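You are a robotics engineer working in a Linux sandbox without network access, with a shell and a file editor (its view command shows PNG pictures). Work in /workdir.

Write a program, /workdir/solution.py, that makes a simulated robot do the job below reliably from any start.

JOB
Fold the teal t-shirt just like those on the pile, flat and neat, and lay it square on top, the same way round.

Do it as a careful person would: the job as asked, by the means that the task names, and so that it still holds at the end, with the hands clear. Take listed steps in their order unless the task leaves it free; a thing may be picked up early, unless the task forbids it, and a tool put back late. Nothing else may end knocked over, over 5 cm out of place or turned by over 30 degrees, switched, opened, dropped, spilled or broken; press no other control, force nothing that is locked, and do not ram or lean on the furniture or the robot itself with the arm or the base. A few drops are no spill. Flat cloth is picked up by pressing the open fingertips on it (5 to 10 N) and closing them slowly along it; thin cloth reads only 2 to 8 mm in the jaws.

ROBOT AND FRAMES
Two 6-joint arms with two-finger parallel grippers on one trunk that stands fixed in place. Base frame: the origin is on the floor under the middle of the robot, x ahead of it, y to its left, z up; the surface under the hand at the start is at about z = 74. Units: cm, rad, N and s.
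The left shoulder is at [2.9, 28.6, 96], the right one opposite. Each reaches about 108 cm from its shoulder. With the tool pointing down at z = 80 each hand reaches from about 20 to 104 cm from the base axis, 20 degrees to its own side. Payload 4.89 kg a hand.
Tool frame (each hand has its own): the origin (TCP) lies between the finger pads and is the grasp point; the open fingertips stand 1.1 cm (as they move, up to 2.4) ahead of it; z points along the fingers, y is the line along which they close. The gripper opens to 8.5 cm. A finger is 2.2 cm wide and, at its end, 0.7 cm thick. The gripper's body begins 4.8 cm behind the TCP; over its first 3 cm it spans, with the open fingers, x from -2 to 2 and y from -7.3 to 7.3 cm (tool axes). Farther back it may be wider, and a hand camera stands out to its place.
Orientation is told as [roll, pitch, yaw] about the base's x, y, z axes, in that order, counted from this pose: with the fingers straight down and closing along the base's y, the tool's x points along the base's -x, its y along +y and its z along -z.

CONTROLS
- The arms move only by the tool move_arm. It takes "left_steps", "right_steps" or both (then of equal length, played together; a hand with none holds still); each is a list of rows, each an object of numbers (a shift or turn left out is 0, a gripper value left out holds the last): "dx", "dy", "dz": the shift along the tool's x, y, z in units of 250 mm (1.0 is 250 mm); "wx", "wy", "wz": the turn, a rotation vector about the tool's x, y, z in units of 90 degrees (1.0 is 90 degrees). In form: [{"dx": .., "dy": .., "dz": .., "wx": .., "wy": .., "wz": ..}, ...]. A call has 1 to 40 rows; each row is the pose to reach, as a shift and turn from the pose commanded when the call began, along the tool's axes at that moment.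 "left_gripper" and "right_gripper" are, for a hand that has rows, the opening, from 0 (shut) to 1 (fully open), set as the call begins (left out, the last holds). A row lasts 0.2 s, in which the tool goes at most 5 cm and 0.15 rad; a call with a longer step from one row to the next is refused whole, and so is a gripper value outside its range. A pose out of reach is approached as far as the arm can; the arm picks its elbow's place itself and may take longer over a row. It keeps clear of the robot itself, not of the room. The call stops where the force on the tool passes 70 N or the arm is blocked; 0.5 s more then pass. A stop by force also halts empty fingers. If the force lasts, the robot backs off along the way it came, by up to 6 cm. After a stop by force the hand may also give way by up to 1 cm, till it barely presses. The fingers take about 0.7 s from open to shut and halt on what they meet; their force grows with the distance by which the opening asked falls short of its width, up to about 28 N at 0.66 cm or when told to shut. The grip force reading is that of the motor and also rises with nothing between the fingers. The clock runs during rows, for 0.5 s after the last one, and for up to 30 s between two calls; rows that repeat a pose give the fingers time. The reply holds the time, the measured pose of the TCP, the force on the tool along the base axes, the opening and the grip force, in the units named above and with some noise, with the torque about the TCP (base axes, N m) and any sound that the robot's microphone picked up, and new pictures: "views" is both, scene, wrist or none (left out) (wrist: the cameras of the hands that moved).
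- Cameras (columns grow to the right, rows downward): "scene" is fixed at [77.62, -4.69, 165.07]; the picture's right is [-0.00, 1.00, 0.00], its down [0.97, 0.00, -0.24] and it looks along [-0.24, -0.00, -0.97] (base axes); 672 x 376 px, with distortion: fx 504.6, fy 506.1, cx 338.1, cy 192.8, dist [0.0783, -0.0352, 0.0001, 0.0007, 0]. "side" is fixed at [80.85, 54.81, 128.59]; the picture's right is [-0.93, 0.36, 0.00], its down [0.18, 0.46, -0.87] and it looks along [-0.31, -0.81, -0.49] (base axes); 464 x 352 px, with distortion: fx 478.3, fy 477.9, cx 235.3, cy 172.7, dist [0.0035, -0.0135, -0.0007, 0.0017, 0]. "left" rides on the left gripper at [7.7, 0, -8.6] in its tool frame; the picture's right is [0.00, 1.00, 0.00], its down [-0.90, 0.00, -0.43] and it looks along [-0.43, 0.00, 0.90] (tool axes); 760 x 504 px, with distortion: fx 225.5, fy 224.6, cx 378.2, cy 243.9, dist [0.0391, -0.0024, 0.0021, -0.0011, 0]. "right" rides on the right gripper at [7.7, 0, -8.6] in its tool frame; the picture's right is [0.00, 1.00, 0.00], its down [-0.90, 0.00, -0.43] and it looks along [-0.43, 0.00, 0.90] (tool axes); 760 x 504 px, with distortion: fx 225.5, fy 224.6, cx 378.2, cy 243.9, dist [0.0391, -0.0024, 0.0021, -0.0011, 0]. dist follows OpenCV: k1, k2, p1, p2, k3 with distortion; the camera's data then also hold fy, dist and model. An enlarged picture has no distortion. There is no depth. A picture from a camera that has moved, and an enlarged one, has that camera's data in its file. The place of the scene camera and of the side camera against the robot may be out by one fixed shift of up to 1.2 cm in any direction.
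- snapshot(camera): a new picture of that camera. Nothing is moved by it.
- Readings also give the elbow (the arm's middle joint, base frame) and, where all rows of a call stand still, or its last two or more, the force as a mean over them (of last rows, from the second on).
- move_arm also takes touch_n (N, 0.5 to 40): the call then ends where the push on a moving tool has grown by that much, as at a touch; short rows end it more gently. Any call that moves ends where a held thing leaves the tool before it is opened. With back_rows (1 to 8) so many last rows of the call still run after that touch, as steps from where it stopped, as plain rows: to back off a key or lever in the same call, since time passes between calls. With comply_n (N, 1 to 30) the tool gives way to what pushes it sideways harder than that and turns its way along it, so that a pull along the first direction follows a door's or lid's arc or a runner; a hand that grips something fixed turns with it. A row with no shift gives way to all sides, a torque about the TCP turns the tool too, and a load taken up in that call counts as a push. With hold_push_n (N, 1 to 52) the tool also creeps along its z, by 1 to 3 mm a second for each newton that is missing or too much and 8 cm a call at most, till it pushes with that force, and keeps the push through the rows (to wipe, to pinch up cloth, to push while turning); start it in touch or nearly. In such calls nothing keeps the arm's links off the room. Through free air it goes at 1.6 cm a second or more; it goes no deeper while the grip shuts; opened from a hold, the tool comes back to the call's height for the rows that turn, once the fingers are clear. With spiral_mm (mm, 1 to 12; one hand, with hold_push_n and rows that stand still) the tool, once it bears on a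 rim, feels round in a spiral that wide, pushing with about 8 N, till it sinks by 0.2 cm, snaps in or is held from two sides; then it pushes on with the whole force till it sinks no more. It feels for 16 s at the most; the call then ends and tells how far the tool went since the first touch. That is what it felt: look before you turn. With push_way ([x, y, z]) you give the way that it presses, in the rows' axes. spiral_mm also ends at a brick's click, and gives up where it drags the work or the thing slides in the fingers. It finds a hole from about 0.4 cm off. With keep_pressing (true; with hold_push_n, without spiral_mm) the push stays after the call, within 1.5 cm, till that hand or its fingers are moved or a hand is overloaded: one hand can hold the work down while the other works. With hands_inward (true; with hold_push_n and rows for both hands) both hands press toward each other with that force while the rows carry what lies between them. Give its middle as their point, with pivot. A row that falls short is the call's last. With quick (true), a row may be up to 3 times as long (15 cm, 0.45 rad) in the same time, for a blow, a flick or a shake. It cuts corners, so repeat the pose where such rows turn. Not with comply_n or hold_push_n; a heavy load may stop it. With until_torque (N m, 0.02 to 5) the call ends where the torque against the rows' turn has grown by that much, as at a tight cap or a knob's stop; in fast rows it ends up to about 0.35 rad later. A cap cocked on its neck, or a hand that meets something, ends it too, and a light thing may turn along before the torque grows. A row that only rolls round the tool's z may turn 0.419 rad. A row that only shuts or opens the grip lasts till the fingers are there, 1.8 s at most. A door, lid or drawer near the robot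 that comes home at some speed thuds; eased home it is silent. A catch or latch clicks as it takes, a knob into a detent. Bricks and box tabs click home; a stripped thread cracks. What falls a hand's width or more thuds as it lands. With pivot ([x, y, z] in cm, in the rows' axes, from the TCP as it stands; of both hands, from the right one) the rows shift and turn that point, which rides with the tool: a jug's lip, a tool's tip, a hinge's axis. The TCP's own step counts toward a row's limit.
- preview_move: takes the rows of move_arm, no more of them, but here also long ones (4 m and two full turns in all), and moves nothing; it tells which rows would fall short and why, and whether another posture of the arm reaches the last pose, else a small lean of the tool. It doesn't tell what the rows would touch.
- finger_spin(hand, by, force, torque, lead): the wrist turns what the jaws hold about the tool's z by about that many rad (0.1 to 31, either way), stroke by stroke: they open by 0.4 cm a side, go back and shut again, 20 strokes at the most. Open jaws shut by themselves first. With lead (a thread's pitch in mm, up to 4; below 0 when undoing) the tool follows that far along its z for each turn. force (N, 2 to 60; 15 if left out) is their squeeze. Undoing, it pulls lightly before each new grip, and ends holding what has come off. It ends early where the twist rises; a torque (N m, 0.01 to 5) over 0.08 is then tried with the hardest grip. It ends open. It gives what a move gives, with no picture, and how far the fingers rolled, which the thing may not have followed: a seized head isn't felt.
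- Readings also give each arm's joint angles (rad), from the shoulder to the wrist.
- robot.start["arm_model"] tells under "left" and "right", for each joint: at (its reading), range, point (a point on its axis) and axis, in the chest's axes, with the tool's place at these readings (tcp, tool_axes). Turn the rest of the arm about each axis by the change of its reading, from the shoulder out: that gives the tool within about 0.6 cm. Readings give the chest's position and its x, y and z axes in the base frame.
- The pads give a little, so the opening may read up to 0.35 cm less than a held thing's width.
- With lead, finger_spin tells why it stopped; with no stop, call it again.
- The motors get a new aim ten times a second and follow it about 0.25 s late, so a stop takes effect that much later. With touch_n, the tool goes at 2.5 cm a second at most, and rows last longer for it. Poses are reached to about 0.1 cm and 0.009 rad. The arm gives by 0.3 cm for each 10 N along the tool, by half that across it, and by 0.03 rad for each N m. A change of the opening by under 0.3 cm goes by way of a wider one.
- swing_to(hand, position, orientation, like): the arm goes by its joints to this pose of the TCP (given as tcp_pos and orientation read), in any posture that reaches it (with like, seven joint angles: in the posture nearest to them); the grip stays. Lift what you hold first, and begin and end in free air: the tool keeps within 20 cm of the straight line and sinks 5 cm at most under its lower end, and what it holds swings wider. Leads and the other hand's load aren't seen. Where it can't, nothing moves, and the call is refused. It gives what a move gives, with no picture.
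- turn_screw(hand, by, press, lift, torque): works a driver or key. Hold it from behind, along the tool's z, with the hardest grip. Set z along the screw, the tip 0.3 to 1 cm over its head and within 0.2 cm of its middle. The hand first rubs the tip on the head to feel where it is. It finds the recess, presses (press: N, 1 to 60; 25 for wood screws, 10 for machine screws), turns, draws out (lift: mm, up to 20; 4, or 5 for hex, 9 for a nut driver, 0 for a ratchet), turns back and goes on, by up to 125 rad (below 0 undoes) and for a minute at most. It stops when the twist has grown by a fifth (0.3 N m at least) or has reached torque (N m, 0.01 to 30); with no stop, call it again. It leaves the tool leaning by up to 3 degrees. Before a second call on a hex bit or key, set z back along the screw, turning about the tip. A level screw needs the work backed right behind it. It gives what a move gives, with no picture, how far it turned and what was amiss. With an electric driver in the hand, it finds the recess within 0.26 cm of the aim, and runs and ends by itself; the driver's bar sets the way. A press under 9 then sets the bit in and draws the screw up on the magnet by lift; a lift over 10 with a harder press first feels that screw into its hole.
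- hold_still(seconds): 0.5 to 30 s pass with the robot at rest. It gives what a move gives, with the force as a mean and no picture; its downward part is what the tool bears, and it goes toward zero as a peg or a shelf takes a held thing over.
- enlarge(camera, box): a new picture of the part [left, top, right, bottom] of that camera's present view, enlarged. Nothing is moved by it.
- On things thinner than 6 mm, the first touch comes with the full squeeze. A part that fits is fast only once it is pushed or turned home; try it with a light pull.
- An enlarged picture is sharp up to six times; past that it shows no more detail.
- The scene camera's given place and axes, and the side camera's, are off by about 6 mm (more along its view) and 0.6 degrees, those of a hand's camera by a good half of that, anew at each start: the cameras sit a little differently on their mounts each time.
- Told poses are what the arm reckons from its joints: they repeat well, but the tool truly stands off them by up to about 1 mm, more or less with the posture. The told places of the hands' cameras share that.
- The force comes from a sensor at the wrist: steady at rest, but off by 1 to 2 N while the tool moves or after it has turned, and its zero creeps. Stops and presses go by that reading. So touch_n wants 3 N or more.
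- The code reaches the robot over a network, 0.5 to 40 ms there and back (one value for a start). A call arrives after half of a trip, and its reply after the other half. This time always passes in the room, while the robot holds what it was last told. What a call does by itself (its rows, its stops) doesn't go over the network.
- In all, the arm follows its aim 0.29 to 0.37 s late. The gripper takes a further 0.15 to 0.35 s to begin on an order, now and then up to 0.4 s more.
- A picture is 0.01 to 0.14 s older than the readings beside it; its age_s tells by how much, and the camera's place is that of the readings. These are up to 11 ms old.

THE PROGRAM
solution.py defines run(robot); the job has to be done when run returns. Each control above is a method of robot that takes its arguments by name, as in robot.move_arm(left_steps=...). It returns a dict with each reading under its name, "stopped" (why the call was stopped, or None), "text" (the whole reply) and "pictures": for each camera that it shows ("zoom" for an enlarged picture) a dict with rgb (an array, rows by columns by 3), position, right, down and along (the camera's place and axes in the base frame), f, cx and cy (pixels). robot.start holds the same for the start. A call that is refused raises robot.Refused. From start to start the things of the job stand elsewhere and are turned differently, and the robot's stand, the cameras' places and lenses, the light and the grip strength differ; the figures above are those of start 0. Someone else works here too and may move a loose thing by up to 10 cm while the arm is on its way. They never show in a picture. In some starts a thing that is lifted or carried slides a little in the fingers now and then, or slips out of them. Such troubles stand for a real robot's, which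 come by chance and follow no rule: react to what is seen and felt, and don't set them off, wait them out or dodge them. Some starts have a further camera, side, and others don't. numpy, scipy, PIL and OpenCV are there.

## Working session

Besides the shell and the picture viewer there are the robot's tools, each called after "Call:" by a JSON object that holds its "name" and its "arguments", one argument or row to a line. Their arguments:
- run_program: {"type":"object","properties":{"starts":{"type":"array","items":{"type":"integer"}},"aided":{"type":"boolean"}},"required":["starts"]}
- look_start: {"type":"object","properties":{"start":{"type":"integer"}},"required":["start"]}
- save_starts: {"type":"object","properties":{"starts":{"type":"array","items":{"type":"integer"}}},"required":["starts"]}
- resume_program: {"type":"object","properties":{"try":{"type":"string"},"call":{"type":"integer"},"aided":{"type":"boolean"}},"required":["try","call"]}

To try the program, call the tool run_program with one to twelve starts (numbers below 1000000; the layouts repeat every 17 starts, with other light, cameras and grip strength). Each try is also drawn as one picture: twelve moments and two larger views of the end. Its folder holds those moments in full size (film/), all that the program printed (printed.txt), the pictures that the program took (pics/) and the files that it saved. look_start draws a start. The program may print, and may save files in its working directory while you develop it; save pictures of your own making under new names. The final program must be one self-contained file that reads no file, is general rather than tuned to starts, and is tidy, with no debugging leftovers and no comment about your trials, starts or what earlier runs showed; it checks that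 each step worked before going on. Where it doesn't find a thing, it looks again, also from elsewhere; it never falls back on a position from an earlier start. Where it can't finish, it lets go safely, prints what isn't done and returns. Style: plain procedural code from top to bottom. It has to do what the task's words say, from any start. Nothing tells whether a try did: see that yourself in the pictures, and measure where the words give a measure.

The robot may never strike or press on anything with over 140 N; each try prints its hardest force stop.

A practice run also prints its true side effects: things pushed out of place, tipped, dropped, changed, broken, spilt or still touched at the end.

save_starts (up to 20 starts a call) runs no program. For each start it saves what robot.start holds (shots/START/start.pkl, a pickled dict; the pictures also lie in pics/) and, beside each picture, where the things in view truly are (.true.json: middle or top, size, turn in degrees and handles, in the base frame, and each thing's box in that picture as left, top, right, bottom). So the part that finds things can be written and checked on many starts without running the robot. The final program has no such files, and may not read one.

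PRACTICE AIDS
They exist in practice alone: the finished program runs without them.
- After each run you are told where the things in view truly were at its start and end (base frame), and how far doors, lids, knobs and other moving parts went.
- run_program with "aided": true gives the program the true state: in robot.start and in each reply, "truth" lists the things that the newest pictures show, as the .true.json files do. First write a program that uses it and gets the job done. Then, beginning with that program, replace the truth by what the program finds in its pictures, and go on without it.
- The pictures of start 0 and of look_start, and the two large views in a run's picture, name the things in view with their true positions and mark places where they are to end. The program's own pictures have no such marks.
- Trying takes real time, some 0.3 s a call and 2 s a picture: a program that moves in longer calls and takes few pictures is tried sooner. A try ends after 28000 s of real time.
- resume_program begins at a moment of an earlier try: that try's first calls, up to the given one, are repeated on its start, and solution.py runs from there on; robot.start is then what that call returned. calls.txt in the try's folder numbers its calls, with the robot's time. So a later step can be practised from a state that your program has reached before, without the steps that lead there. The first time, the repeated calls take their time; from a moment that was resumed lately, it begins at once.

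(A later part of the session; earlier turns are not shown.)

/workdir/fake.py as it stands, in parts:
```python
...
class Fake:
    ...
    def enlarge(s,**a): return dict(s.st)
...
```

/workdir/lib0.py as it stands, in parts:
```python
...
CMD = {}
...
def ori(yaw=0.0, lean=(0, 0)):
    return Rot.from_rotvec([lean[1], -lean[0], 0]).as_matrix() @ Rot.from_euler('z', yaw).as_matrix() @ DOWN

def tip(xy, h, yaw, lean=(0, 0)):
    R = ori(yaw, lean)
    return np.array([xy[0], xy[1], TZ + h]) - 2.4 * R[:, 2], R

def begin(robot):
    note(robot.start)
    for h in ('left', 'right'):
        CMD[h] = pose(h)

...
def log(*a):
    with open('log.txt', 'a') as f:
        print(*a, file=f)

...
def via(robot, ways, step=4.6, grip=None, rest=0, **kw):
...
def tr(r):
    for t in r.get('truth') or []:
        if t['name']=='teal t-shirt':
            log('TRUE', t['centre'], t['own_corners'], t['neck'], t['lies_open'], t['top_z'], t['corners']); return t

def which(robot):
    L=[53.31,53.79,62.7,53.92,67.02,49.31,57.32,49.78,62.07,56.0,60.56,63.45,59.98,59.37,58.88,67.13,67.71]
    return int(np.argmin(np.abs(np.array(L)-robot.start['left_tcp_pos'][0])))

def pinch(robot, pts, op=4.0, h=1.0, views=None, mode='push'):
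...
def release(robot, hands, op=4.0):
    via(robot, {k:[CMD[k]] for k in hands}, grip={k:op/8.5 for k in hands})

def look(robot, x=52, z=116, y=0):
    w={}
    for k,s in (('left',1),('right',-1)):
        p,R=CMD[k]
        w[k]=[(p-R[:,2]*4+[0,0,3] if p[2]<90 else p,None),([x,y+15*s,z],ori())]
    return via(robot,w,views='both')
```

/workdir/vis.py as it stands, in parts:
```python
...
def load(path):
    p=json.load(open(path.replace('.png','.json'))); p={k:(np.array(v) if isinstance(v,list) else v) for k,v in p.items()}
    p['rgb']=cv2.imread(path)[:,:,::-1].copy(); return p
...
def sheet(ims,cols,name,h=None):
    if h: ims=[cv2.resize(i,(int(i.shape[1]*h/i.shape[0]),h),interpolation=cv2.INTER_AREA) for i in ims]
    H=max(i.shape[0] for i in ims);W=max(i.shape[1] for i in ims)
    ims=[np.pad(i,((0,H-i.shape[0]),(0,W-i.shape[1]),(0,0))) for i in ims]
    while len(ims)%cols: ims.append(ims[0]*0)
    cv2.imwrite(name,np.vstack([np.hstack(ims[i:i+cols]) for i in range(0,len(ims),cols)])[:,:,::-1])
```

View /workdir/tmp/a.png

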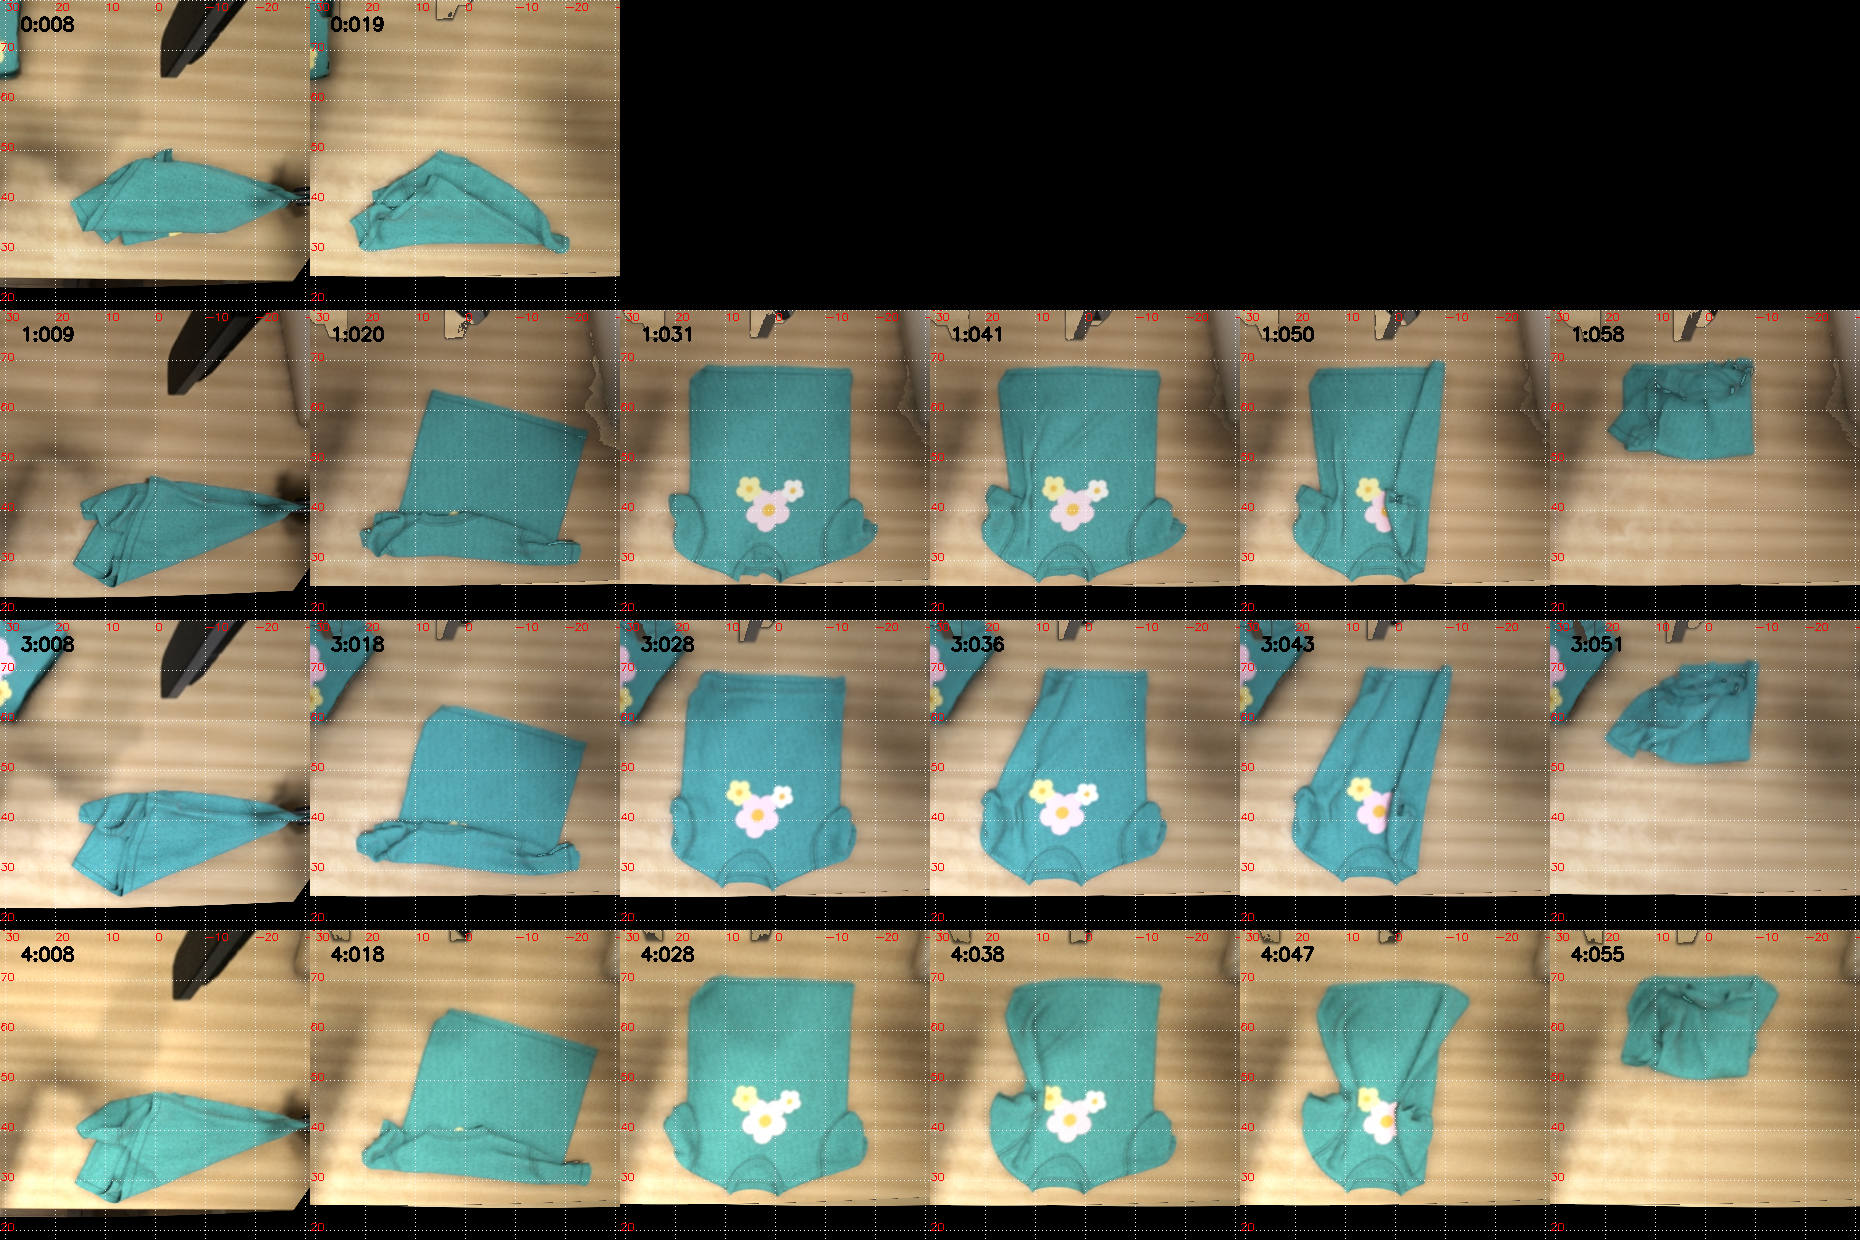

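View /workdir/runs/004_start6/film.png

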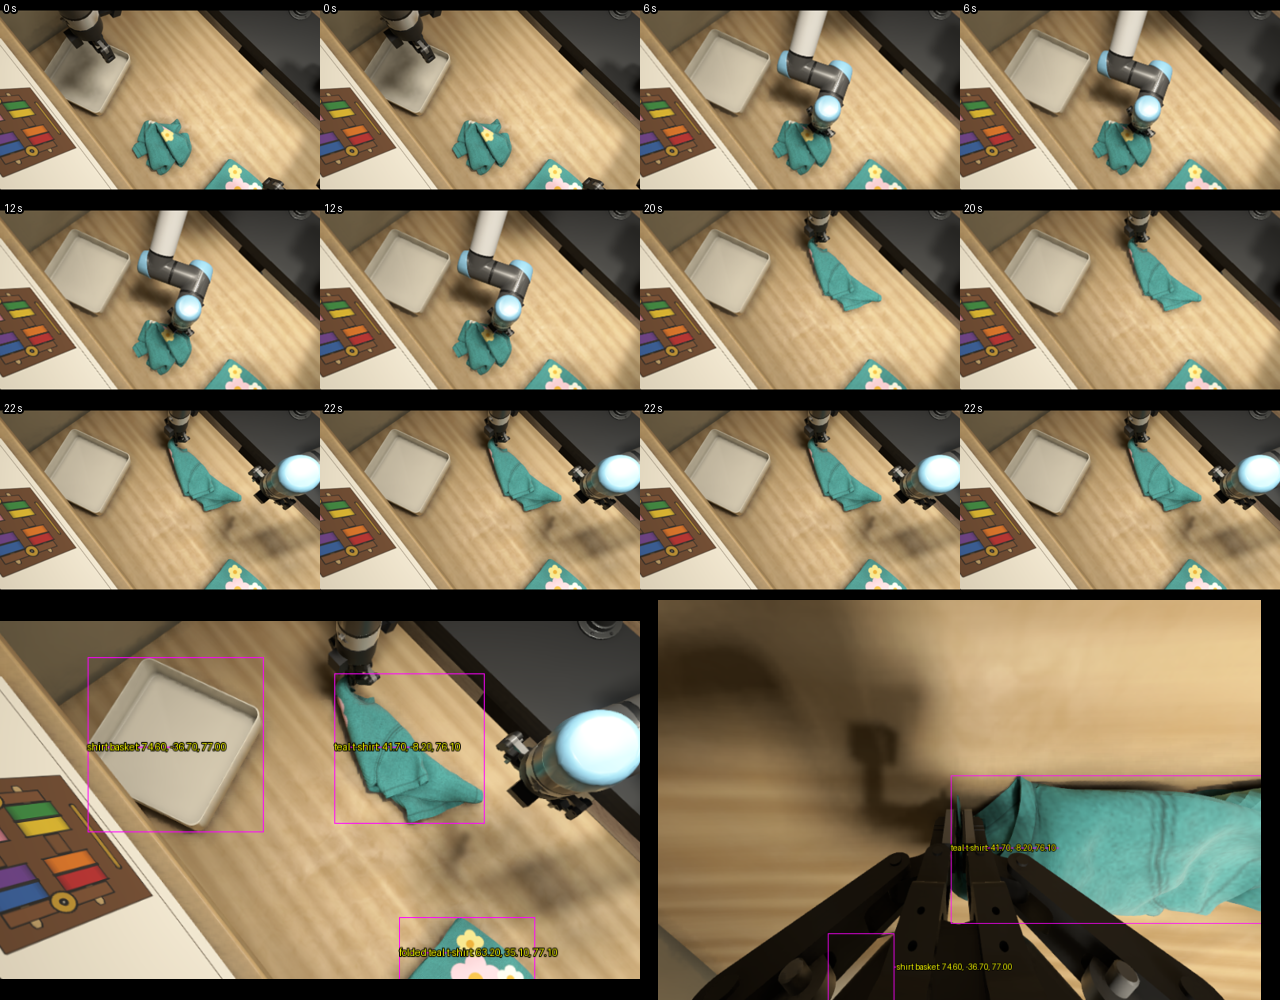

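```bash
cd /workdir; grep TRUE runs/005_start1/log.txt | cut -c1-330; python3 - <<'E'
import json,glob
for n in range(17):
    T={}
    for f in glob.glob(f'shots/{n}/pics/000_*.true.json'):
        for t in json.load(open(f))['things']:
            k=t['name']; 
            if k in T and k.startswith('folded') and T[k]['centre'][2]>t['centre'][2]: continue
            T[k]=t
    print(n,[(k[:6],t.get('centre'),t.get('yaw')) for k,t in sorted(T.items())])
print(T['teal t-shirt'])
E
cat runs/004_start6/printed.txt | cut -c1-400 | tail -12; cat runs/004_start6/log.txt | cut -c1-300
```

```text
TRUE [69.3, 5.8, 76.2] [[74.4, 6.5, 74.5], [72.6, 5.6, 74.2], [65.5, 11.5, 74.1], [77.7, -2.0, 74.1]] [64.5, 1.4, 74.2] 0.23 81.0 [[61.2, 11.7, 75.0], [68.6, -5.6, 76.0], [79.8, -1.4, 75.5], [77.5, 13.5, 74.2]]
TRUE [38.9, -3.2, 75.6] [[45.9, 2.5, 76.7], [30.0, 16.8, 74.2], [40.4, 14.2, 74.1], [40.7, -23.5, 77.4]] [45.9, -0.6, 75.5] 0.36 80.6 [[25.9, 10.2, 75.0], [41.2, -25.7, 77.5], [41.9, -25.8, 77.6], [41.9, 15.3, 75.0]]
TRUE [41.3, -2.3, 74.7] [[56.1, -24.4, 74.2], [64.5, 6.8, 74.5], [35.0, 20.2, 74.1], [32.5, -20.7, 74.1]] [39.7, 3.4, 75.2] 0.71 77.5 [[30.5, -20.8, 75.3], [56.1, -24.4, 74.2], [64.5, 6.8, 74.5], [33.3, 20.6, 74.2]]
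TRUE [39.2, 2.4, 95.5] [[40.2, -15.7, 115.5], [40.2, 15.9, 115.6], [41.0, 19.6, 84.1], [40.2, -16.5, 81.3]] [40.9, 5.1, 76.1] 0.13 117.1 [[35.2, 20.0, 82.3], [38.0, -15.8, 81.7], [41.2, -16.6, 82.6], [41.2, 20.2, 88.1]]
TRUE [46.9, 1.7, 74.5] [[68.5, -15.0, 74.2], [67.2, 15.4, 74.1], [38.9, 16.8, 74.1], [36.4, -19.6, 74.3]] [27.8, 3.7, 74.8] 0.91 77.6 [[32.7, 19.4, 75.0], [33.7, -17.4, 74.6], [68.5, -15.0, 74.2], [68.9, 14.4, 74.9]]
TRUE [46.9, 2.1, 74.5] [[68.1, -14.6, 74.2], [67.6, 15.8, 74.1], [39.8, 16.5, 74.1], [36.3, -19.2, 74.3]] [27.8, 4.3, 74.7] 0.87 77.5 [[32.4, 18.3, 74.7], [34.5, -17.8, 74.6], [68.1, -14.6, 74.2], [68.4, 15.8, 74.7]]
TRUE [47.2, 4.1, 74.7] [[69.0, -7.0, 75.0], [67.6, 15.8, 74.2], [39.7, 16.6, 74.1], [41.6, -3.2, 75.6]] [27.8, 3.5, 74.2] 0.68 77.5 [[28.5, -5.2, 74.6], [68.7, -9.1, 75.1], [68.4, 15.8, 74.7], [33.1, 18.8, 74.8]]
TRUE [60.6, 2.6, 75.3] [[69.9, -5.9, 74.7], [68.7, 14.6, 74.2], [54.2, 13.8, 78.2], [62.3, -7.1, 75.1]] [62.1, 0.6, 76.5] 0.32 80.2 [[52.5, 16.1, 75.9], [51.7, -8.7, 75.5], [69.8, -8.9, 75.2], [69.5, 14.6, 74.7]]
TRUE [87.9, 47.7, 92.7] [[90.8, 45.9, 81.6], [87.9, 53.7, 86.4], [85.2, 57.1, 84.5], [85.9, 38.7, 78.5]] [92.1, 52.5, 86.0] 0.15 106.0 [[81.4, 53.0, 91.9], [82.5, 38.0, 86.8], [97.6, 46.1, 84.2], [89.0, 58.4, 87.0]]
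TRUE [79.9, 44.2, 79.8] [[90.3, 45.5, 78.3], [81.6, 54.5, 78.3], [79.4, 55.0, 76.1], [86.2, 39.8, 78.3]] [84.5, 52.0, 79.8] 0.29 83.3 [[67.7, 42.2, 80.2], [83.5, 33.5, 78.5], [94.1, 40.5, 79.1], [79.7, 58.6, 78.3]]
0 [('folded', [74.4, 35.5, 77.1], -89.0), ('shirt ', [75.5, -49.2, 77.0], -93.0), ('teal t', [74.3, -4.2, 76.2], None)]
1 [('folded', [80.0, 44.5, 77.1], -68.0), ('shirt ', [72.2, -39.6, 77.0], -80.0), ('teal t', [69.3, 5.8, 76.2], None)]
2 [('folded', [61.9, 40.0, 77.1], -78.0), ('shirt ', [74.1, -41.8, 77.0], -86.0), ('teal t', [69.3, 0.8, 76.2], None)]
3 [('folded', [72.1, 29.9, 77.1], -121.0), ('shirt ', [77.4, -48.0, 77.0], -110.0), ('teal t', [69.3, -4.2, 76.2], None)]
4 [('folded', [76.2, 45.7, 77.1], -98.0), ('teal t', [74.3, 5.8, 76.2], None)]
5 [('folded', [68.2, 44.6, 77.1], -87.0), ('teal t', [69.3, 5.8, 76.2], None)]
6 [('folded', [63.2, 35.1, 77.1], -81.0), ('shirt ', [74.6, -36.7, 77.0], -66.0), ('teal t', [69.3, 5.8, 76.2], None)]
7 [('folded', [66.6, 40.9, 77.1], -114.0), ('shirt ', [74.9, -41.3, 77.0], -82.0), ('teal t', [74.3, 5.8, 76.2], None)]
8 [('folded', [71.3, 43.9, 77.1], -70.0), ('shirt ', [72.5, -43.5, 77.0], -90.0), ('teal t', [69.3, 5.8, 76.2], None)]
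9 [('folded', [77.8, 37.1, 77.1], -110.0), ('shirt ', [72.6, -37.9, 77.0], -70.0), ('teal t', [69.3, 5.8, 76.2], None)]
10 [('folded', [62.8, 37.4, 77.1], -61.0), ('shirt ', [71.9, -41.5, 77.0], -106.0), ('teal t', [69.3, 5.8, 76.2], None)]
11 [('folded', [63.7, 39.5, 77.1], -67.0), ('shirt ', [76.3, -37.9, 77.0], -100.0), ('teal t', [69.3, 5.8, 76.2], None)]
12 [('folded', [70.5, 28.4, 77.1], -73.0), ('teal t', [69.3, 0.8, 76.2], None)]
13 [('folded', [60.9, 33.8, 77.1], -105.0), ('teal t', [69.3, 5.8, 76.2], None)]
14 [('folded', [57.2, 50.2, 77.1], -90.0), ('shirt ', [78.7, -45.0, 77.0], -90.0), ('teal t', [69.3, 5.8, 76.2], None)]
15 [('folded', [57.3, 48.7, 77.1], -100.0), ('shirt ', [70.7, -39.8, 77.0], -75.0), ('teal t', [69.3, 5.8, 76.2], None)]
16 [('folded', [71.9, 44.5, 77.1], -67.0), ('shirt ', [72.7, -38.3, 77.0], -72.0), ('teal t', [69.3, 5.8, 76.2], None)]
{'name': 'teal t-shirt', 'centre': [69.3, 5.8, 76.2], 'corners': [[61.2, 11.7, 75.0], [68.6, -5.6, 76.0], [79.8, -1.4, 75.5], [77.5, 13.5, 74.2]], 'top_z': 81.0, 'own_corners': [[74.4, 6.5, 74.5], [72.6, 5.6, 74.2], [65.5, 11.5, 74.1], [77.7, -2.0, 74.1]], 'lies_open': 0.23, 'neck': [64.5, 1.4, 74.2], 'box': [68, 118, 252, 271]}
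TRUE [69.3, 5.8, 76.2] [[74.4, 6.5, 74.5], [72.6, 5.6, 74.2], [65.5, 11.5, 74.1], [77.7, -2.0, 74.1]] [64.5, 1.4, 74.2] 0.23
k 6
t=1.6 real 2  [] ('left', [44.95, 39.99, 109.96], [0.5, -0.3, -0.2], 8.52, 0.2)
t=4.5 real 5  [] ('right', [60.04, 3.51, 77.33], [-0.7, -0.8, -0.4], 4.27, 0.2)
t=6.0 real 11  [] ('right', [60.06, 3.47, 76.39], [0.0, -0.2, 5.3], 4.37, 0.6)
t=12.1 real 51  [] ('right', [60.08, 3.5, 76.57], [1.5, -0.6, 5.5], 0.43, 4.3)
t=15.9 real 37  [] ('right', [38.09, 19.9, 115.77], [0.0, -0.1, -0.7], 0.41, 3.4)
t=20.0 real 45  [] ('right', [37.98, -24.03, 79.74], [0.3, 0.4, -0.6], 0.43, 4.4)
t=22.1 real 26  [] ('left', [35.93, 14.02, 98.03], [0.7, -0.4, -1.1], 8.52, 0.0)
TRUE [41.7, -8.2, 76.1] [[39.2, 6.4, 74.1], [34.9, 12.1, 74.7], [40.0, 1.3, 77.4], [39.1, -7.6, 77.1]] [38.5, -22.9, 76.0] 0.27cat: runs/004_start6/log.txt: No such file or directory
```

```bash
cd /workdir; ls runs/005_start1/pics | tr '\n' ' '; python3 - <<'E'
import cv2,glob,numpy as np
from vis import *
ims=[cv2.imread(sorted(glob.glob(f'runs/005_start{s}/pics/*zoom*.png'))[0])[:,:,::-1] for s in (1,3,4)]
print([i.shape for i in ims])
sheet(ims,3,'tmp/a.png',h=430)
E
```

```text
000_left.json 000_left.png 000_right.json 000_right.png 000_scene.json 000_scene.png 000_side.json 000_side.png 009_left.json 009_left.png 020_left.json 020_left.png 020_right.json 020_right.png 020_scene.json 020_scene.png 026_left.json 026_left.png 026_right.json 026_right.png 031_left.json 031_left.png 031_right.json 031_right.png 031_scene.json 031_scene.png 032_zoom.json 032_zoom.png 041_left.json 041_left.png 041_right.json 041_right.png 041_scene.json 041_scene.png 050_left.json 050_left.png 050_right.json 050_right.png 050_scene.json 050_scene.png 058_left.json 058_left.png 058_right.json 058_right.png 058_scene.json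 058_scene.png 064_left.json 064_left.png 064_scene.json 064_scene.png 065_side.json 065_side.png 066_right.json 066_right.png 067_left.json 067_left.png 067_scene.json 067_scene.png 070_left.json 070_left.png 070_scene.json 070_scene.png 071_zoom.json 071_zoom.png [(505, 760, 3), (505, 760, 3), (505, 760, 3)]
```

View /workdir/tmp/a.png

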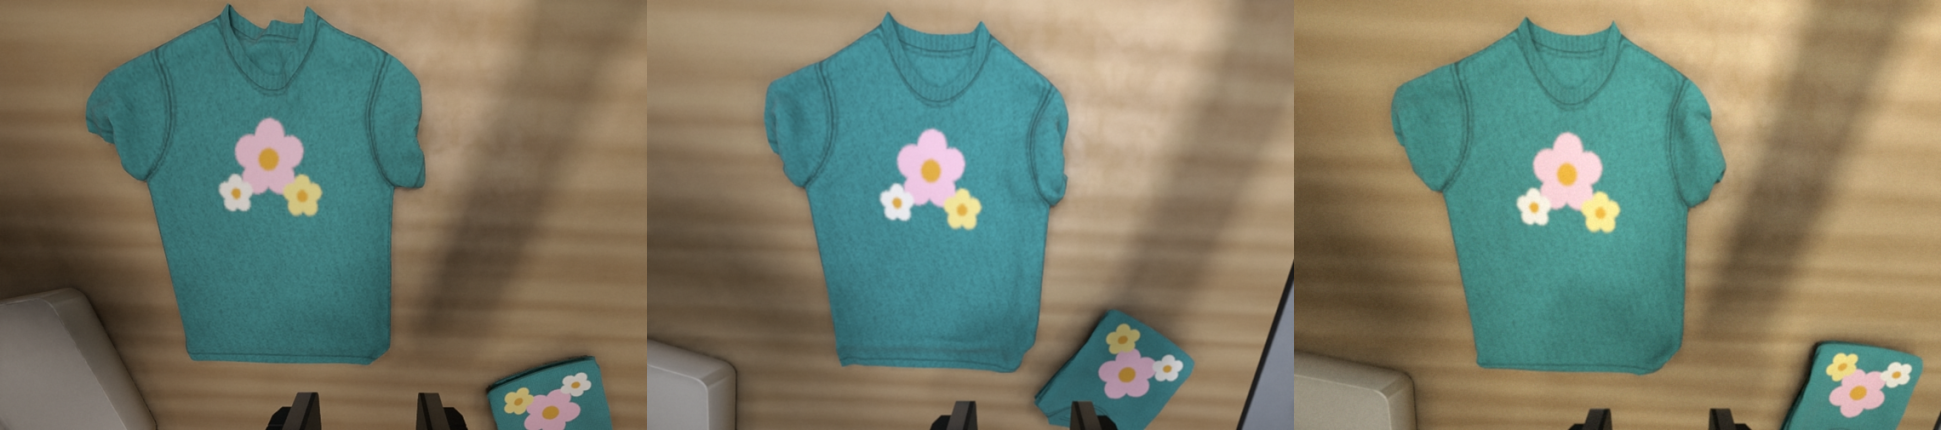

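```bash
cd /workdir; cp exp.py tmp/exp005.py; cat > exp.py <<'E'
def unit(v):
    v=np.array(v[:2],float); return v/np.linalg.norm(v)
def along(v, near=0.0):
    "yaw with the jaws closing along v"
    a=np.arctan2(v[1],v[0])-np.pi/2
    return near+(a-near+np.pi/2)%np.pi-np.pi/2
def both(f):
    return {'left':f(1),'right':f(-1)}
SG={'left':1,'right':-1}
Q=np.pi/2

def foldpath(p,q,yaw,lean,hf=0.75,h0=1.0):
    p,q=np.array(p),np.array(q); d=np.linalg.norm(q-p)/2; v=unit(q-p)
    out=[]
    for t in np.linspace(0,1,9)[1:]:
        a=t*np.pi
        s=(1-np.cos(a))/2*0.5+t*0.5
        out.append(tip(p+(q-p)*s, hf*d*np.sin(a)+h0*t, yaw, -v*lean*t))
    return out

def frame(t):
    oc=np.array(t['own_corners'])[:,:2]
    hm=(oc[0]+oc[1])/2; u=unit(np.array(t['neck'][:2])-hm); e=np.array([u[1],-u[0]]); e*=np.sign(e[1])
    L=np.linalg.norm(np.array(t['neck'][:2])-hm)+1.2
    return oc,hm,u,e,L

def run(robot):
    begin(robot)
    t=tr(robot.start); c=np.array(t['centre'][:2])-[74.3,-4.2]
    k=which(robot); log('k',k)
    piles=[q for q in robot.start['truth'] if q['name'].startswith('folded')]
    mode='pos' if k%4!=0 else 'push'
    via(robot,{'right':[([42,-32,104],ori())],'left':[([52,14,104],ori())]},views='wrist')
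    jit=np.array([[0,0],[0.8,0],[0,0.8]][k//4%3])
    pinch(robot,{'left':(c+[65.0,-6.5]+jit,0)},op=4.3,mode=mode)
    p=CMD['left'][0]; yw=[0,1.5,-1.5,-3.0][k%4]
    via(robot,{'left':[(p+[-3,0,15],None),([42,-4,120],ori(yw/2)),([38,-16,116],ori(yw))]},rest=1)
    via(robot,{'left':[([38,-6,108],None),([38,24,80],None)]})
    t=tr(via(robot,{'right':[([42,-14,104],ori())]},views='wrist'))
    oc=np.array(t['own_corners'])[:,:2]; i=int(np.argmin(oc[:2,1])); v=unit(np.array(t['centre'][:2])-oc[i])
    pinch(robot,{'right':(oc[i]+1.5*v,along(v,-0.7))},op=4,mode=mode)
    via(robot,{h:[(CMD[h][0]+[0,-3*s,10],None),([58,15*s-3,112],None)] for h,s in SG.items()})
    via(robot,{h:[([58,24*s-3,112],None)] for h,s in SG.items()},touch_n=3)
    w=CMD['left'][0][1]+3-0.6
    via(robot,both(lambda s:[([66,w*s-3,107],None),([54,w*s-3,96],None),([34,w*s-3,78],None)]))
    release(robot,SG)
    t=tr(look(robot,x=50))
    log('--- hem')
    oc=np.array(t['own_corners'])[:,:2]
    hl,hr=oc[0],oc[1]
    e=unit(hl-hr)
    if e[1]<-0.5 or np.linalg.norm(hl-hr)<24: return
    u=np.array([-e[1],e[0]]); u*=np.sign(u@(np.array(t['centre'][:2])-hl))
    ang=[0,0.8,Q][k%3]
    a0=np.arctan2(-e[0],e[1])
    ins=[(1.0,1.8),(1.3,1.3),(1.8,1.0)][k%3]
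    op=3.5
    pinch(robot,{'left':(hl-ins[0]*e+ins[1]*u,a0-ang),'right':(hr+ins[0]*e+ins[1]*u,a0+ang)},op=op,mode=mode)
    w=13.0; m=(hl+hr)/2
    def hold(m,a,h): 
        return lambda s: tip(m+s*w*np.array([-np.sin(a),np.cos(a)]),h,a-ang*s)
    via(robot,both(lambda s:[hold(m+u*8,a0,18)(s),hold(np.array([46,0]),a0*0.6,38)(s),hold(np.array([42,0]),a0*0.3,44)(s),hold(np.array([40,0]),0,44)(s)]))
    r=via(robot,both(lambda s:[tip((40,18*s),44,-ang*s)]),touch_n=3,views='wrist'); tr(r)
    w=CMD['left'][0][1]-0.5
    ln=0.5
    via(robot,both(lambda s:[tip((29,w*s),41,-ang*s),tip((39,w*s),31,-ang*s),tip((66,w*s),4,-ang*s,(-ln,0)),tip((70,w*s),0.6,-ang*s,(-ln,0))]),step=4)
    release(robot,SG,op)
    t=tr(look(robot))
    robot.enlarge(camera='left',box=[120,0,560,290])
    oc,hm,u,e,L=frame(t)
    P=lambda a,b: hm+a*e+b*u
    if k<4 or np.linalg.norm(oc[2]-oc[3])<45:
        log('--- shoulders')
        a,b=[(14.5,35.3),(17,33.8)][k%2]
        a1=along(u,Q)-np.pi; ys={'left':a1,'right':a1+np.pi}
        pinch(robot,{h:(P(a*s,b),ys[h]) for h,s in SG.items()},op=3.5,mode=mode)
        w=a-1
        via(robot,both(lambda s:[tip((44,w*s),22,-Q*s),tip((60,w*s),41,-Q*s)]))
        r=via(robot,both(lambda s:[tip((60,(w+4)*s),41,-Q*s)]),touch_n=3); tr(r)
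        w=CMD['left'][0][1]-0.5
        via(robot,both(lambda s:[tip((72,w*s),37,-Q*s),tip((64,w*s),27,-Q*s),tip((39,w*s),4,-Q*s,(ln,0)),tip((35,w*s),0.6,-Q*s,(ln,0))]),step=4)
        release(robot,SG,op)
        t=tr(look(robot))
        robot.enlarge(camera='left',box=[120,0,560,290])
        oc,hm,u,e,L=frame(t)
    log('--- sides')
    a0=along(e)
    F=8.7; ln=0.5 if k>=6 else 0.0
    for h,s in SG.items():
        o='right' if h=='left' else 'left'
        sl=oc[2] if (oc[2]-hm)@e*s>0 else oc[3]
        sa,sb=abs((sl-hm)@e),(sl-hm)@u
        log('sleeve',sa,sb,L)
        pts={h:(max(sa-3.0,17.5),28.5),o:(14.5,2.5)}
        pinch(robot,{j:(P(a*s,b),a0) for j,(a,b) in pts.items()},op=4,mode=mode)
        via(robot,{j:foldpath(P(a*s,b),P((2*F-a)*s,b),a0,ln,hf=0.85) for j,(a,b) in pts.items()},step=3)
        release(robot,pts,3)
        tr(look(robot))
    log('--- cross')
    a1=along(u,Q)-np.pi; ys={'left':a1,'right':a1+np.pi}
    f=L-22.0
    H=k%2==0
    b=1.3 if H else L-4.0
    pinch(robot,{h:(P(7*s,b),ys[h]) for h,s in SG.items()},op=4,h=1.6,mode=mode)
    via(robot,{h:foldpath(P(7*s,b),P(7*s,2*f-b+(-1.5 if H else 1.5)),ys[h],0.5,h0=2) for h,s in SG.items()},step=3)
    release(robot,SG,3)
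    r=look(robot); t=tr(r)
    piles+=[q for q in r['truth'] if q['name'].startswith('folded')]
    log('--- carry')
    pile=max(piles,key=lambda q:q['centre'][2]); pa=np.radians(pile['yaw']+90); pu=np.array([np.cos(pa),np.sin(pa)]); pc=np.array(pile['centre'][:2]); pe=np.array([-pu[1],pu[0]])
    cs=np.array(t['corners'])[:,:2]
    d=u if H else -u
    f=((cs-hm)@u).min() if H else ((cs-hm)@u).max()
    mid=np.mean([((cs-hm)@e).max(),((cs-hm)@e).min()])
    E0=P(mid,f)
    T=(k//2)%3; W=7.0
    G=lambda s,x: E0+e*W*s+d*x
    if T==0: pinch(robot,{h:(G(s,1.5),ys[h]) for h,s in SG.items()},op=5,h=2.5,mode=mode)
    if T==1: pinch(robot,{h:(G(s,2.0),ys[h]) for h,s in SG.items()},op=7,h=2.5,mode='push')
    l=d*0
    if T==2:
        l=d*0.75
        def low(h,x,z,half):
            p,R=tip(G(SG[h],x),z,ys[h],l); y=R[:,1]*np.sign(R[2,1]); return p+y*(half+0.7),R
        via(robot,{h:[low(h,-3,8,2.2),low(h,-2,0.2,2.2),low(h,2.5,0.0,2.2)] for h in SG},grip={h:4.4/8.5 for h in SG},step=3)
        via(robot,{h:[low(h,2.5,0.0,2.2),low(h,2.5,0.0,1.5),low(h,2.5,0.0,0.8),low(h,2.5,0.0,0.6)] for h in SG},grip={h:0 for h in SG},rest=2)
    via(robot,{h:[tip(G(s,8),12,ys[h],l),tip(G(s,16),29,ys[h])] for h,s in SG.items()},step=3)
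    robot.snapshot(camera='scene')
    y2={'left':pa-Q,'right':pa+Q}
    D=lambda s,x: pc+pe*W*s+pu*x
    tr(via(robot,{h:[tip(D(s,4),30,y2[h],pu*0.6)] for h,s in SG.items()},step=3,views='both',rest=1))
    via(robot,{h:[tip(D(s,9),26,y2[h],pu*0.8),tip(D(s,3),20,y2[h],pu*0.8),tip(D(s,-9),5.6,y2[h],pu*0.8)] for h,s in SG.items()},step=2.5)
    release(robot,SG,3)
    via(robot,{h:[(CMD[h][0]-np.r_[pu*4,-1],None),(CMD[h][0]-np.r_[pu*6,-10],None)] for h in SG})
    tr(via(robot,{'left':[(np.r_[pc+[3,0],108],ori())],'right':[([45,-15,108],ori())]},views='both'))
    robot.enlarge(camera='left',box=[250,60,510,290])
E
cat lib0.py exp.py > solution.py
cat > tmp/dry.py <<'E'
import sys; sys.path.insert(0,'/workdir')
import fake, solution, os
os.chdir('/workdir/tmp')
def truth(s):
    if s.n<9: oc=[[42,-6,77],[35,-13,74],[39,16,74],[40,-24,77]]; nk=[0,0,0]
    elif s.n<18: oc=[[63,-10,77],[34,-22,74],[35,20,74],[35,-20,77]]; nk=[0,0,0]
    else: oc=[[70,15.5,77],[70,-15.5,74],[39,24,74],[39,-24,77]]; nk=[30,0,0]
    return [dict(name='teal t-shirt',centre=[45,-3,75],own_corners=oc,neck=nk,lies_open=1,top_z=76,corners=[[51,-9,0],[51,9,0],[73,9,0],[73,-9,0]])]
for n in (1,3,4):
    f=fake.Fake(n,truth); solution.run(f); print(n,f.n,f.st['clock'])
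E
time python3 tmp/dry.py
```

```text
call 54 right short by 11.1 [ 85.  39. 106.] [ 0.69  1.32  0.03  2.11  1.69 -1.34]
call 55 right short by 12.0 [73. 34. 81.] [ 0.78  1.33  0.62  2.71  1.85 -1.28]
1 58 118.20000000000003
call 54 right short by 1.1 [ 71.  23. 106.] [ 0.78  1.21  0.03  1.44  2.15 -0.32]
call 55 right short by 0.5 [59. 29. 81.] [ 0.97  1.26  0.6   1.92  2.37 -0.08]
3 58 120.00000000000006
call 42 left short by 3.1 [70.  7. 78.] [ 0.26  1.27  0.46  1.    1.4  -1.38]
call 42 right short by 3.1 [70. -7. 78.] [ 0.26  1.27  0.46  1.    1.4  -1.38]
call 45 right short by 10.2 [ 78.  38. 106.] [ 0.8   1.3   0.03  1.92  1.99 -0.81]
call 46 right short by 10.0 [65. 40. 81.] [ 0.97  1.58  0.03  2.09  2.25 -0.65]
call 47 right short by 2.2 [65. 40. 81.] [ 0.97  1.58  0.03  2.09  2.25 -0.65]
call 48 right short by 1.0 [59. 41. 91.] [ 1.03  1.45  0.03  1.89  2.29 -0.56]
4 49 102.90000000000003
real	0m13.406s
user	0m13.413s
sys	0m0.067s
```

```bash
cd /workdir; python3 - <<'E'
s=open('exp.py').read()
i=s.index("    log('--- cross')")
s=s[:i]+'''    log('--- cross')
    T,H,scoop={0:(0,0,0),1:(0,1,0),4:(0,0,1),5:(0,1,1),2:(1,1,0),6:(1,0,0),10:(1,0,1),11:(1,1,1),3:(3,0,0),12:(3,0,0),7:(4,0,0),9:(4,0,1)}[k]
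    a1=along(u,Q)-np.pi; ys={'left':a1,'right':a1+np.pi}
    f=L-22.0
    b=1.3 if H else L-4.0
    pinch(robot,{h:(P(7*s,b),ys[h]) for h,s in SG.items()},op=4,h=1.6,mode=mode)
    via(robot,{h:foldpath(P(7*s,b),P(7*s,2*f-b+(-1.5 if H else 1.5)),ys[h],0.5 if H else 0.2,h0=2) for h,s in SG.items()},step=3)
    release(robot,SG,3)
    r=look(robot); t=tr(r)
    piles+=[q for q in r['truth'] if q['name'].startswith('folded')]
    log('--- carry',T,H,scoop)
    pile=max(piles,key=lambda q:q['centre'][2]); pa=np.radians(pile['yaw']+90); pu=np.array([np.cos(pa),np.sin(pa)]); pc=np.array(pile['centre'][:2]); pe=np.array([-pu[1],pu[0]])
    cs=np.array(t['corners'])[:,:2]; A=(cs-hm)@e; B=(cs-hm)@u
    if T<2:
        d=u if H else -u
        E0=P((A.max()+A.min())/2,B.min() if H else B.max())
        hs={'left':0} if T==0 else {'left':7,'right':-7}
        G=lambda h,x: E0+e*hs[h]*1.0+d*x
        y2={'left':pa-Q,'right':pa+Q}
        D=lambda h,x: pc+pe*hs[h]+pu*x
    else:
        d=-e
        E0=P(A.max(),(B.min()+B.max())/2)
        hs={'left':-0.5} if T==4 else {'left':6,'right':-8}
        G=lambda h,x: E0-u*hs[h]+d*x
        ys={'left':a0,'right':a0}; y2={'left':pa,'right':pa}
        D=lambda h,x: pc+pu*hs[h]+pe*x
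    if len(hs)==1: via(robot,{'right':[([45,-25,100],ori())]})
    l=d*0
    if not scoop: pinch(robot,{h:(G(h,1.5),ys[h]) for h in hs},op=5.5,h=2.5,mode=mode)
    else:
        l=d*0.75
        def low(h,x,z,half):
            p,R=tip(G(h,x),z,ys[h],l); y=R[:,1]*np.sign(R[2,1]); return p+y*(half+0.7),R
        via(robot,{h:[low(h,-3,8,2.2),low(h,-2,0.2,2.2),low(h,2.5,0.0,2.2)] for h in hs},grip={h:4.4/8.5 for h in hs},step=3)
        via(robot,{h:[low(h,2.5,0.0,2.2)]*2+[low(h,2.5,0.0,1.5),low(h,2.5,0.0,0.8),low(h,2.5,0.0,0.6)] for h in hs},grip={h:0 for h in hs},rest=2)
    if T<2:
        via(robot,{h:[tip(G(h,8),12,ys[h],l),tip(G(h,16),29,ys[h])] for h in hs},step=3)
        robot.snapshot(camera='scene'); robot.snapshot(camera='right')
        tr(via(robot,{h:[tip(D(h,4),30,y2[h],pu*0.6)] for h in hs},step=3,views='both',rest=1))
        via(robot,{h:[tip(D(h,11),26,y2[h],pu*0.8),tip(D(h,4),20,y2[h],pu*0.8),tip(D(h,-9),5.6,y2[h],pu*0.8)] for h in hs},step=2.5)
        back=-pu
    else:
        mid={h:(G(h,0)+D(h,-12))/2 for h in hs}
        via(robot,{h:[tip(G(h,1),7,ys[h],l),tip(D(h,-9),9,y2[h],-pe*0.3*(T==4))] for h in hs},step=2.5)
        robot.snapshot(camera='scene'); robot.snapshot(camera='right')
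        via(robot,{h:[tip(D(h,5),8,y2[h],-pe*0.5*(T==4)),tip(D(h,8),5.4,y2[h],-pe*0.7*(T==4))] for h in hs},step=2.5)
        back=pe
    release(robot,hs,3)
    via(robot,{h:[(CMD[h][0]+np.r_[back*(3 if T!=3 else 0),2],None),(CMD[h][0]+np.r_[back*(4 if T!=3 else 0),10],None)] for h in hs})
    tr(via(robot,{'left':[(np.r_[pc+[0,0],108],ori())],'right':[([45,-15,108],ori())]},views='both'))
    robot.enlarge(camera='left',box=[250,60,510,290])
'''
open('exp.py','w').write(s)
E
cat lib0.py exp.py > solution.py; sed -i 's/for n in (1,3,4)/for n in (1,2,3,4,9,10,12)/' tmp/dry.py;  python3 tmp/dry.py
```

```text
1 59 119.10000000000004
2 58 119.00000000000003
call 54 right short by 9.5 [69. 41. 82.] [0.77 1.47 0.03 1.69 1.54 1.32]
call 55 right short by 9.5 [69. 41. 82.] [0.77 1.47 0.03 1.69 1.54 1.32]
call 56 right short by 10.6 [69. 41. 92.] [0.77 1.36 0.03 1.61 1.54 1.31]
call 57 right short by 7.6 [ 45. -15. 108.] [ 0.32 -0.08  1.8   1.73  1.57  0.32]
3 57 114.30000000000004
4 50 104.20000000000005
9 49 95.70000000000003
10 49 102.30000000000004
call 46 right short by 0.9 [61. 34. 82.] [0.8  1.43 0.03 1.49 1.57 0.5 ]
call 47 right short by 0.9 [61. 34. 82.] [0.8  1.43 0.03 1.49 1.57 0.5 ]
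call 48 right short by 2.3 [61. 34. 92.] [0.8  1.32 0.03 1.4  1.56 0.5 ]
12 49 93.10000000000005
```

```bash
cd /workdir; python3 - <<'E'
s=open('exp.py').read()
s=s.replace("via(robot,{h:[tip(D(h,5),8,y2[h],-pe*0.5*(T==4)),tip(D(h,8),5.4,y2[h],-pe*0.7*(T==4))] for h in hs},step=2.5)",
"rl=lambda h: np.array([0.5,0.45])*(h=='right')\n        via(robot,{h:[tip(D(h,5),8,y2[h],-pe*0.5*(T==4)+rl(h)),tip(D(h,8),5.4,y2[h],-pe*0.7*(T==4)+rl(h))] for h in hs},step=2.5)")
open('exp.py','w').write(s)
E
cat lib0.py exp.py > solution.py; sed -i 's/for n in (1,2,3,4,9,10,12)/for n in (3,)/' tmp/dry.py;  python3 tmp/dry.py
```

```text
3 57 114.30000000000004
```

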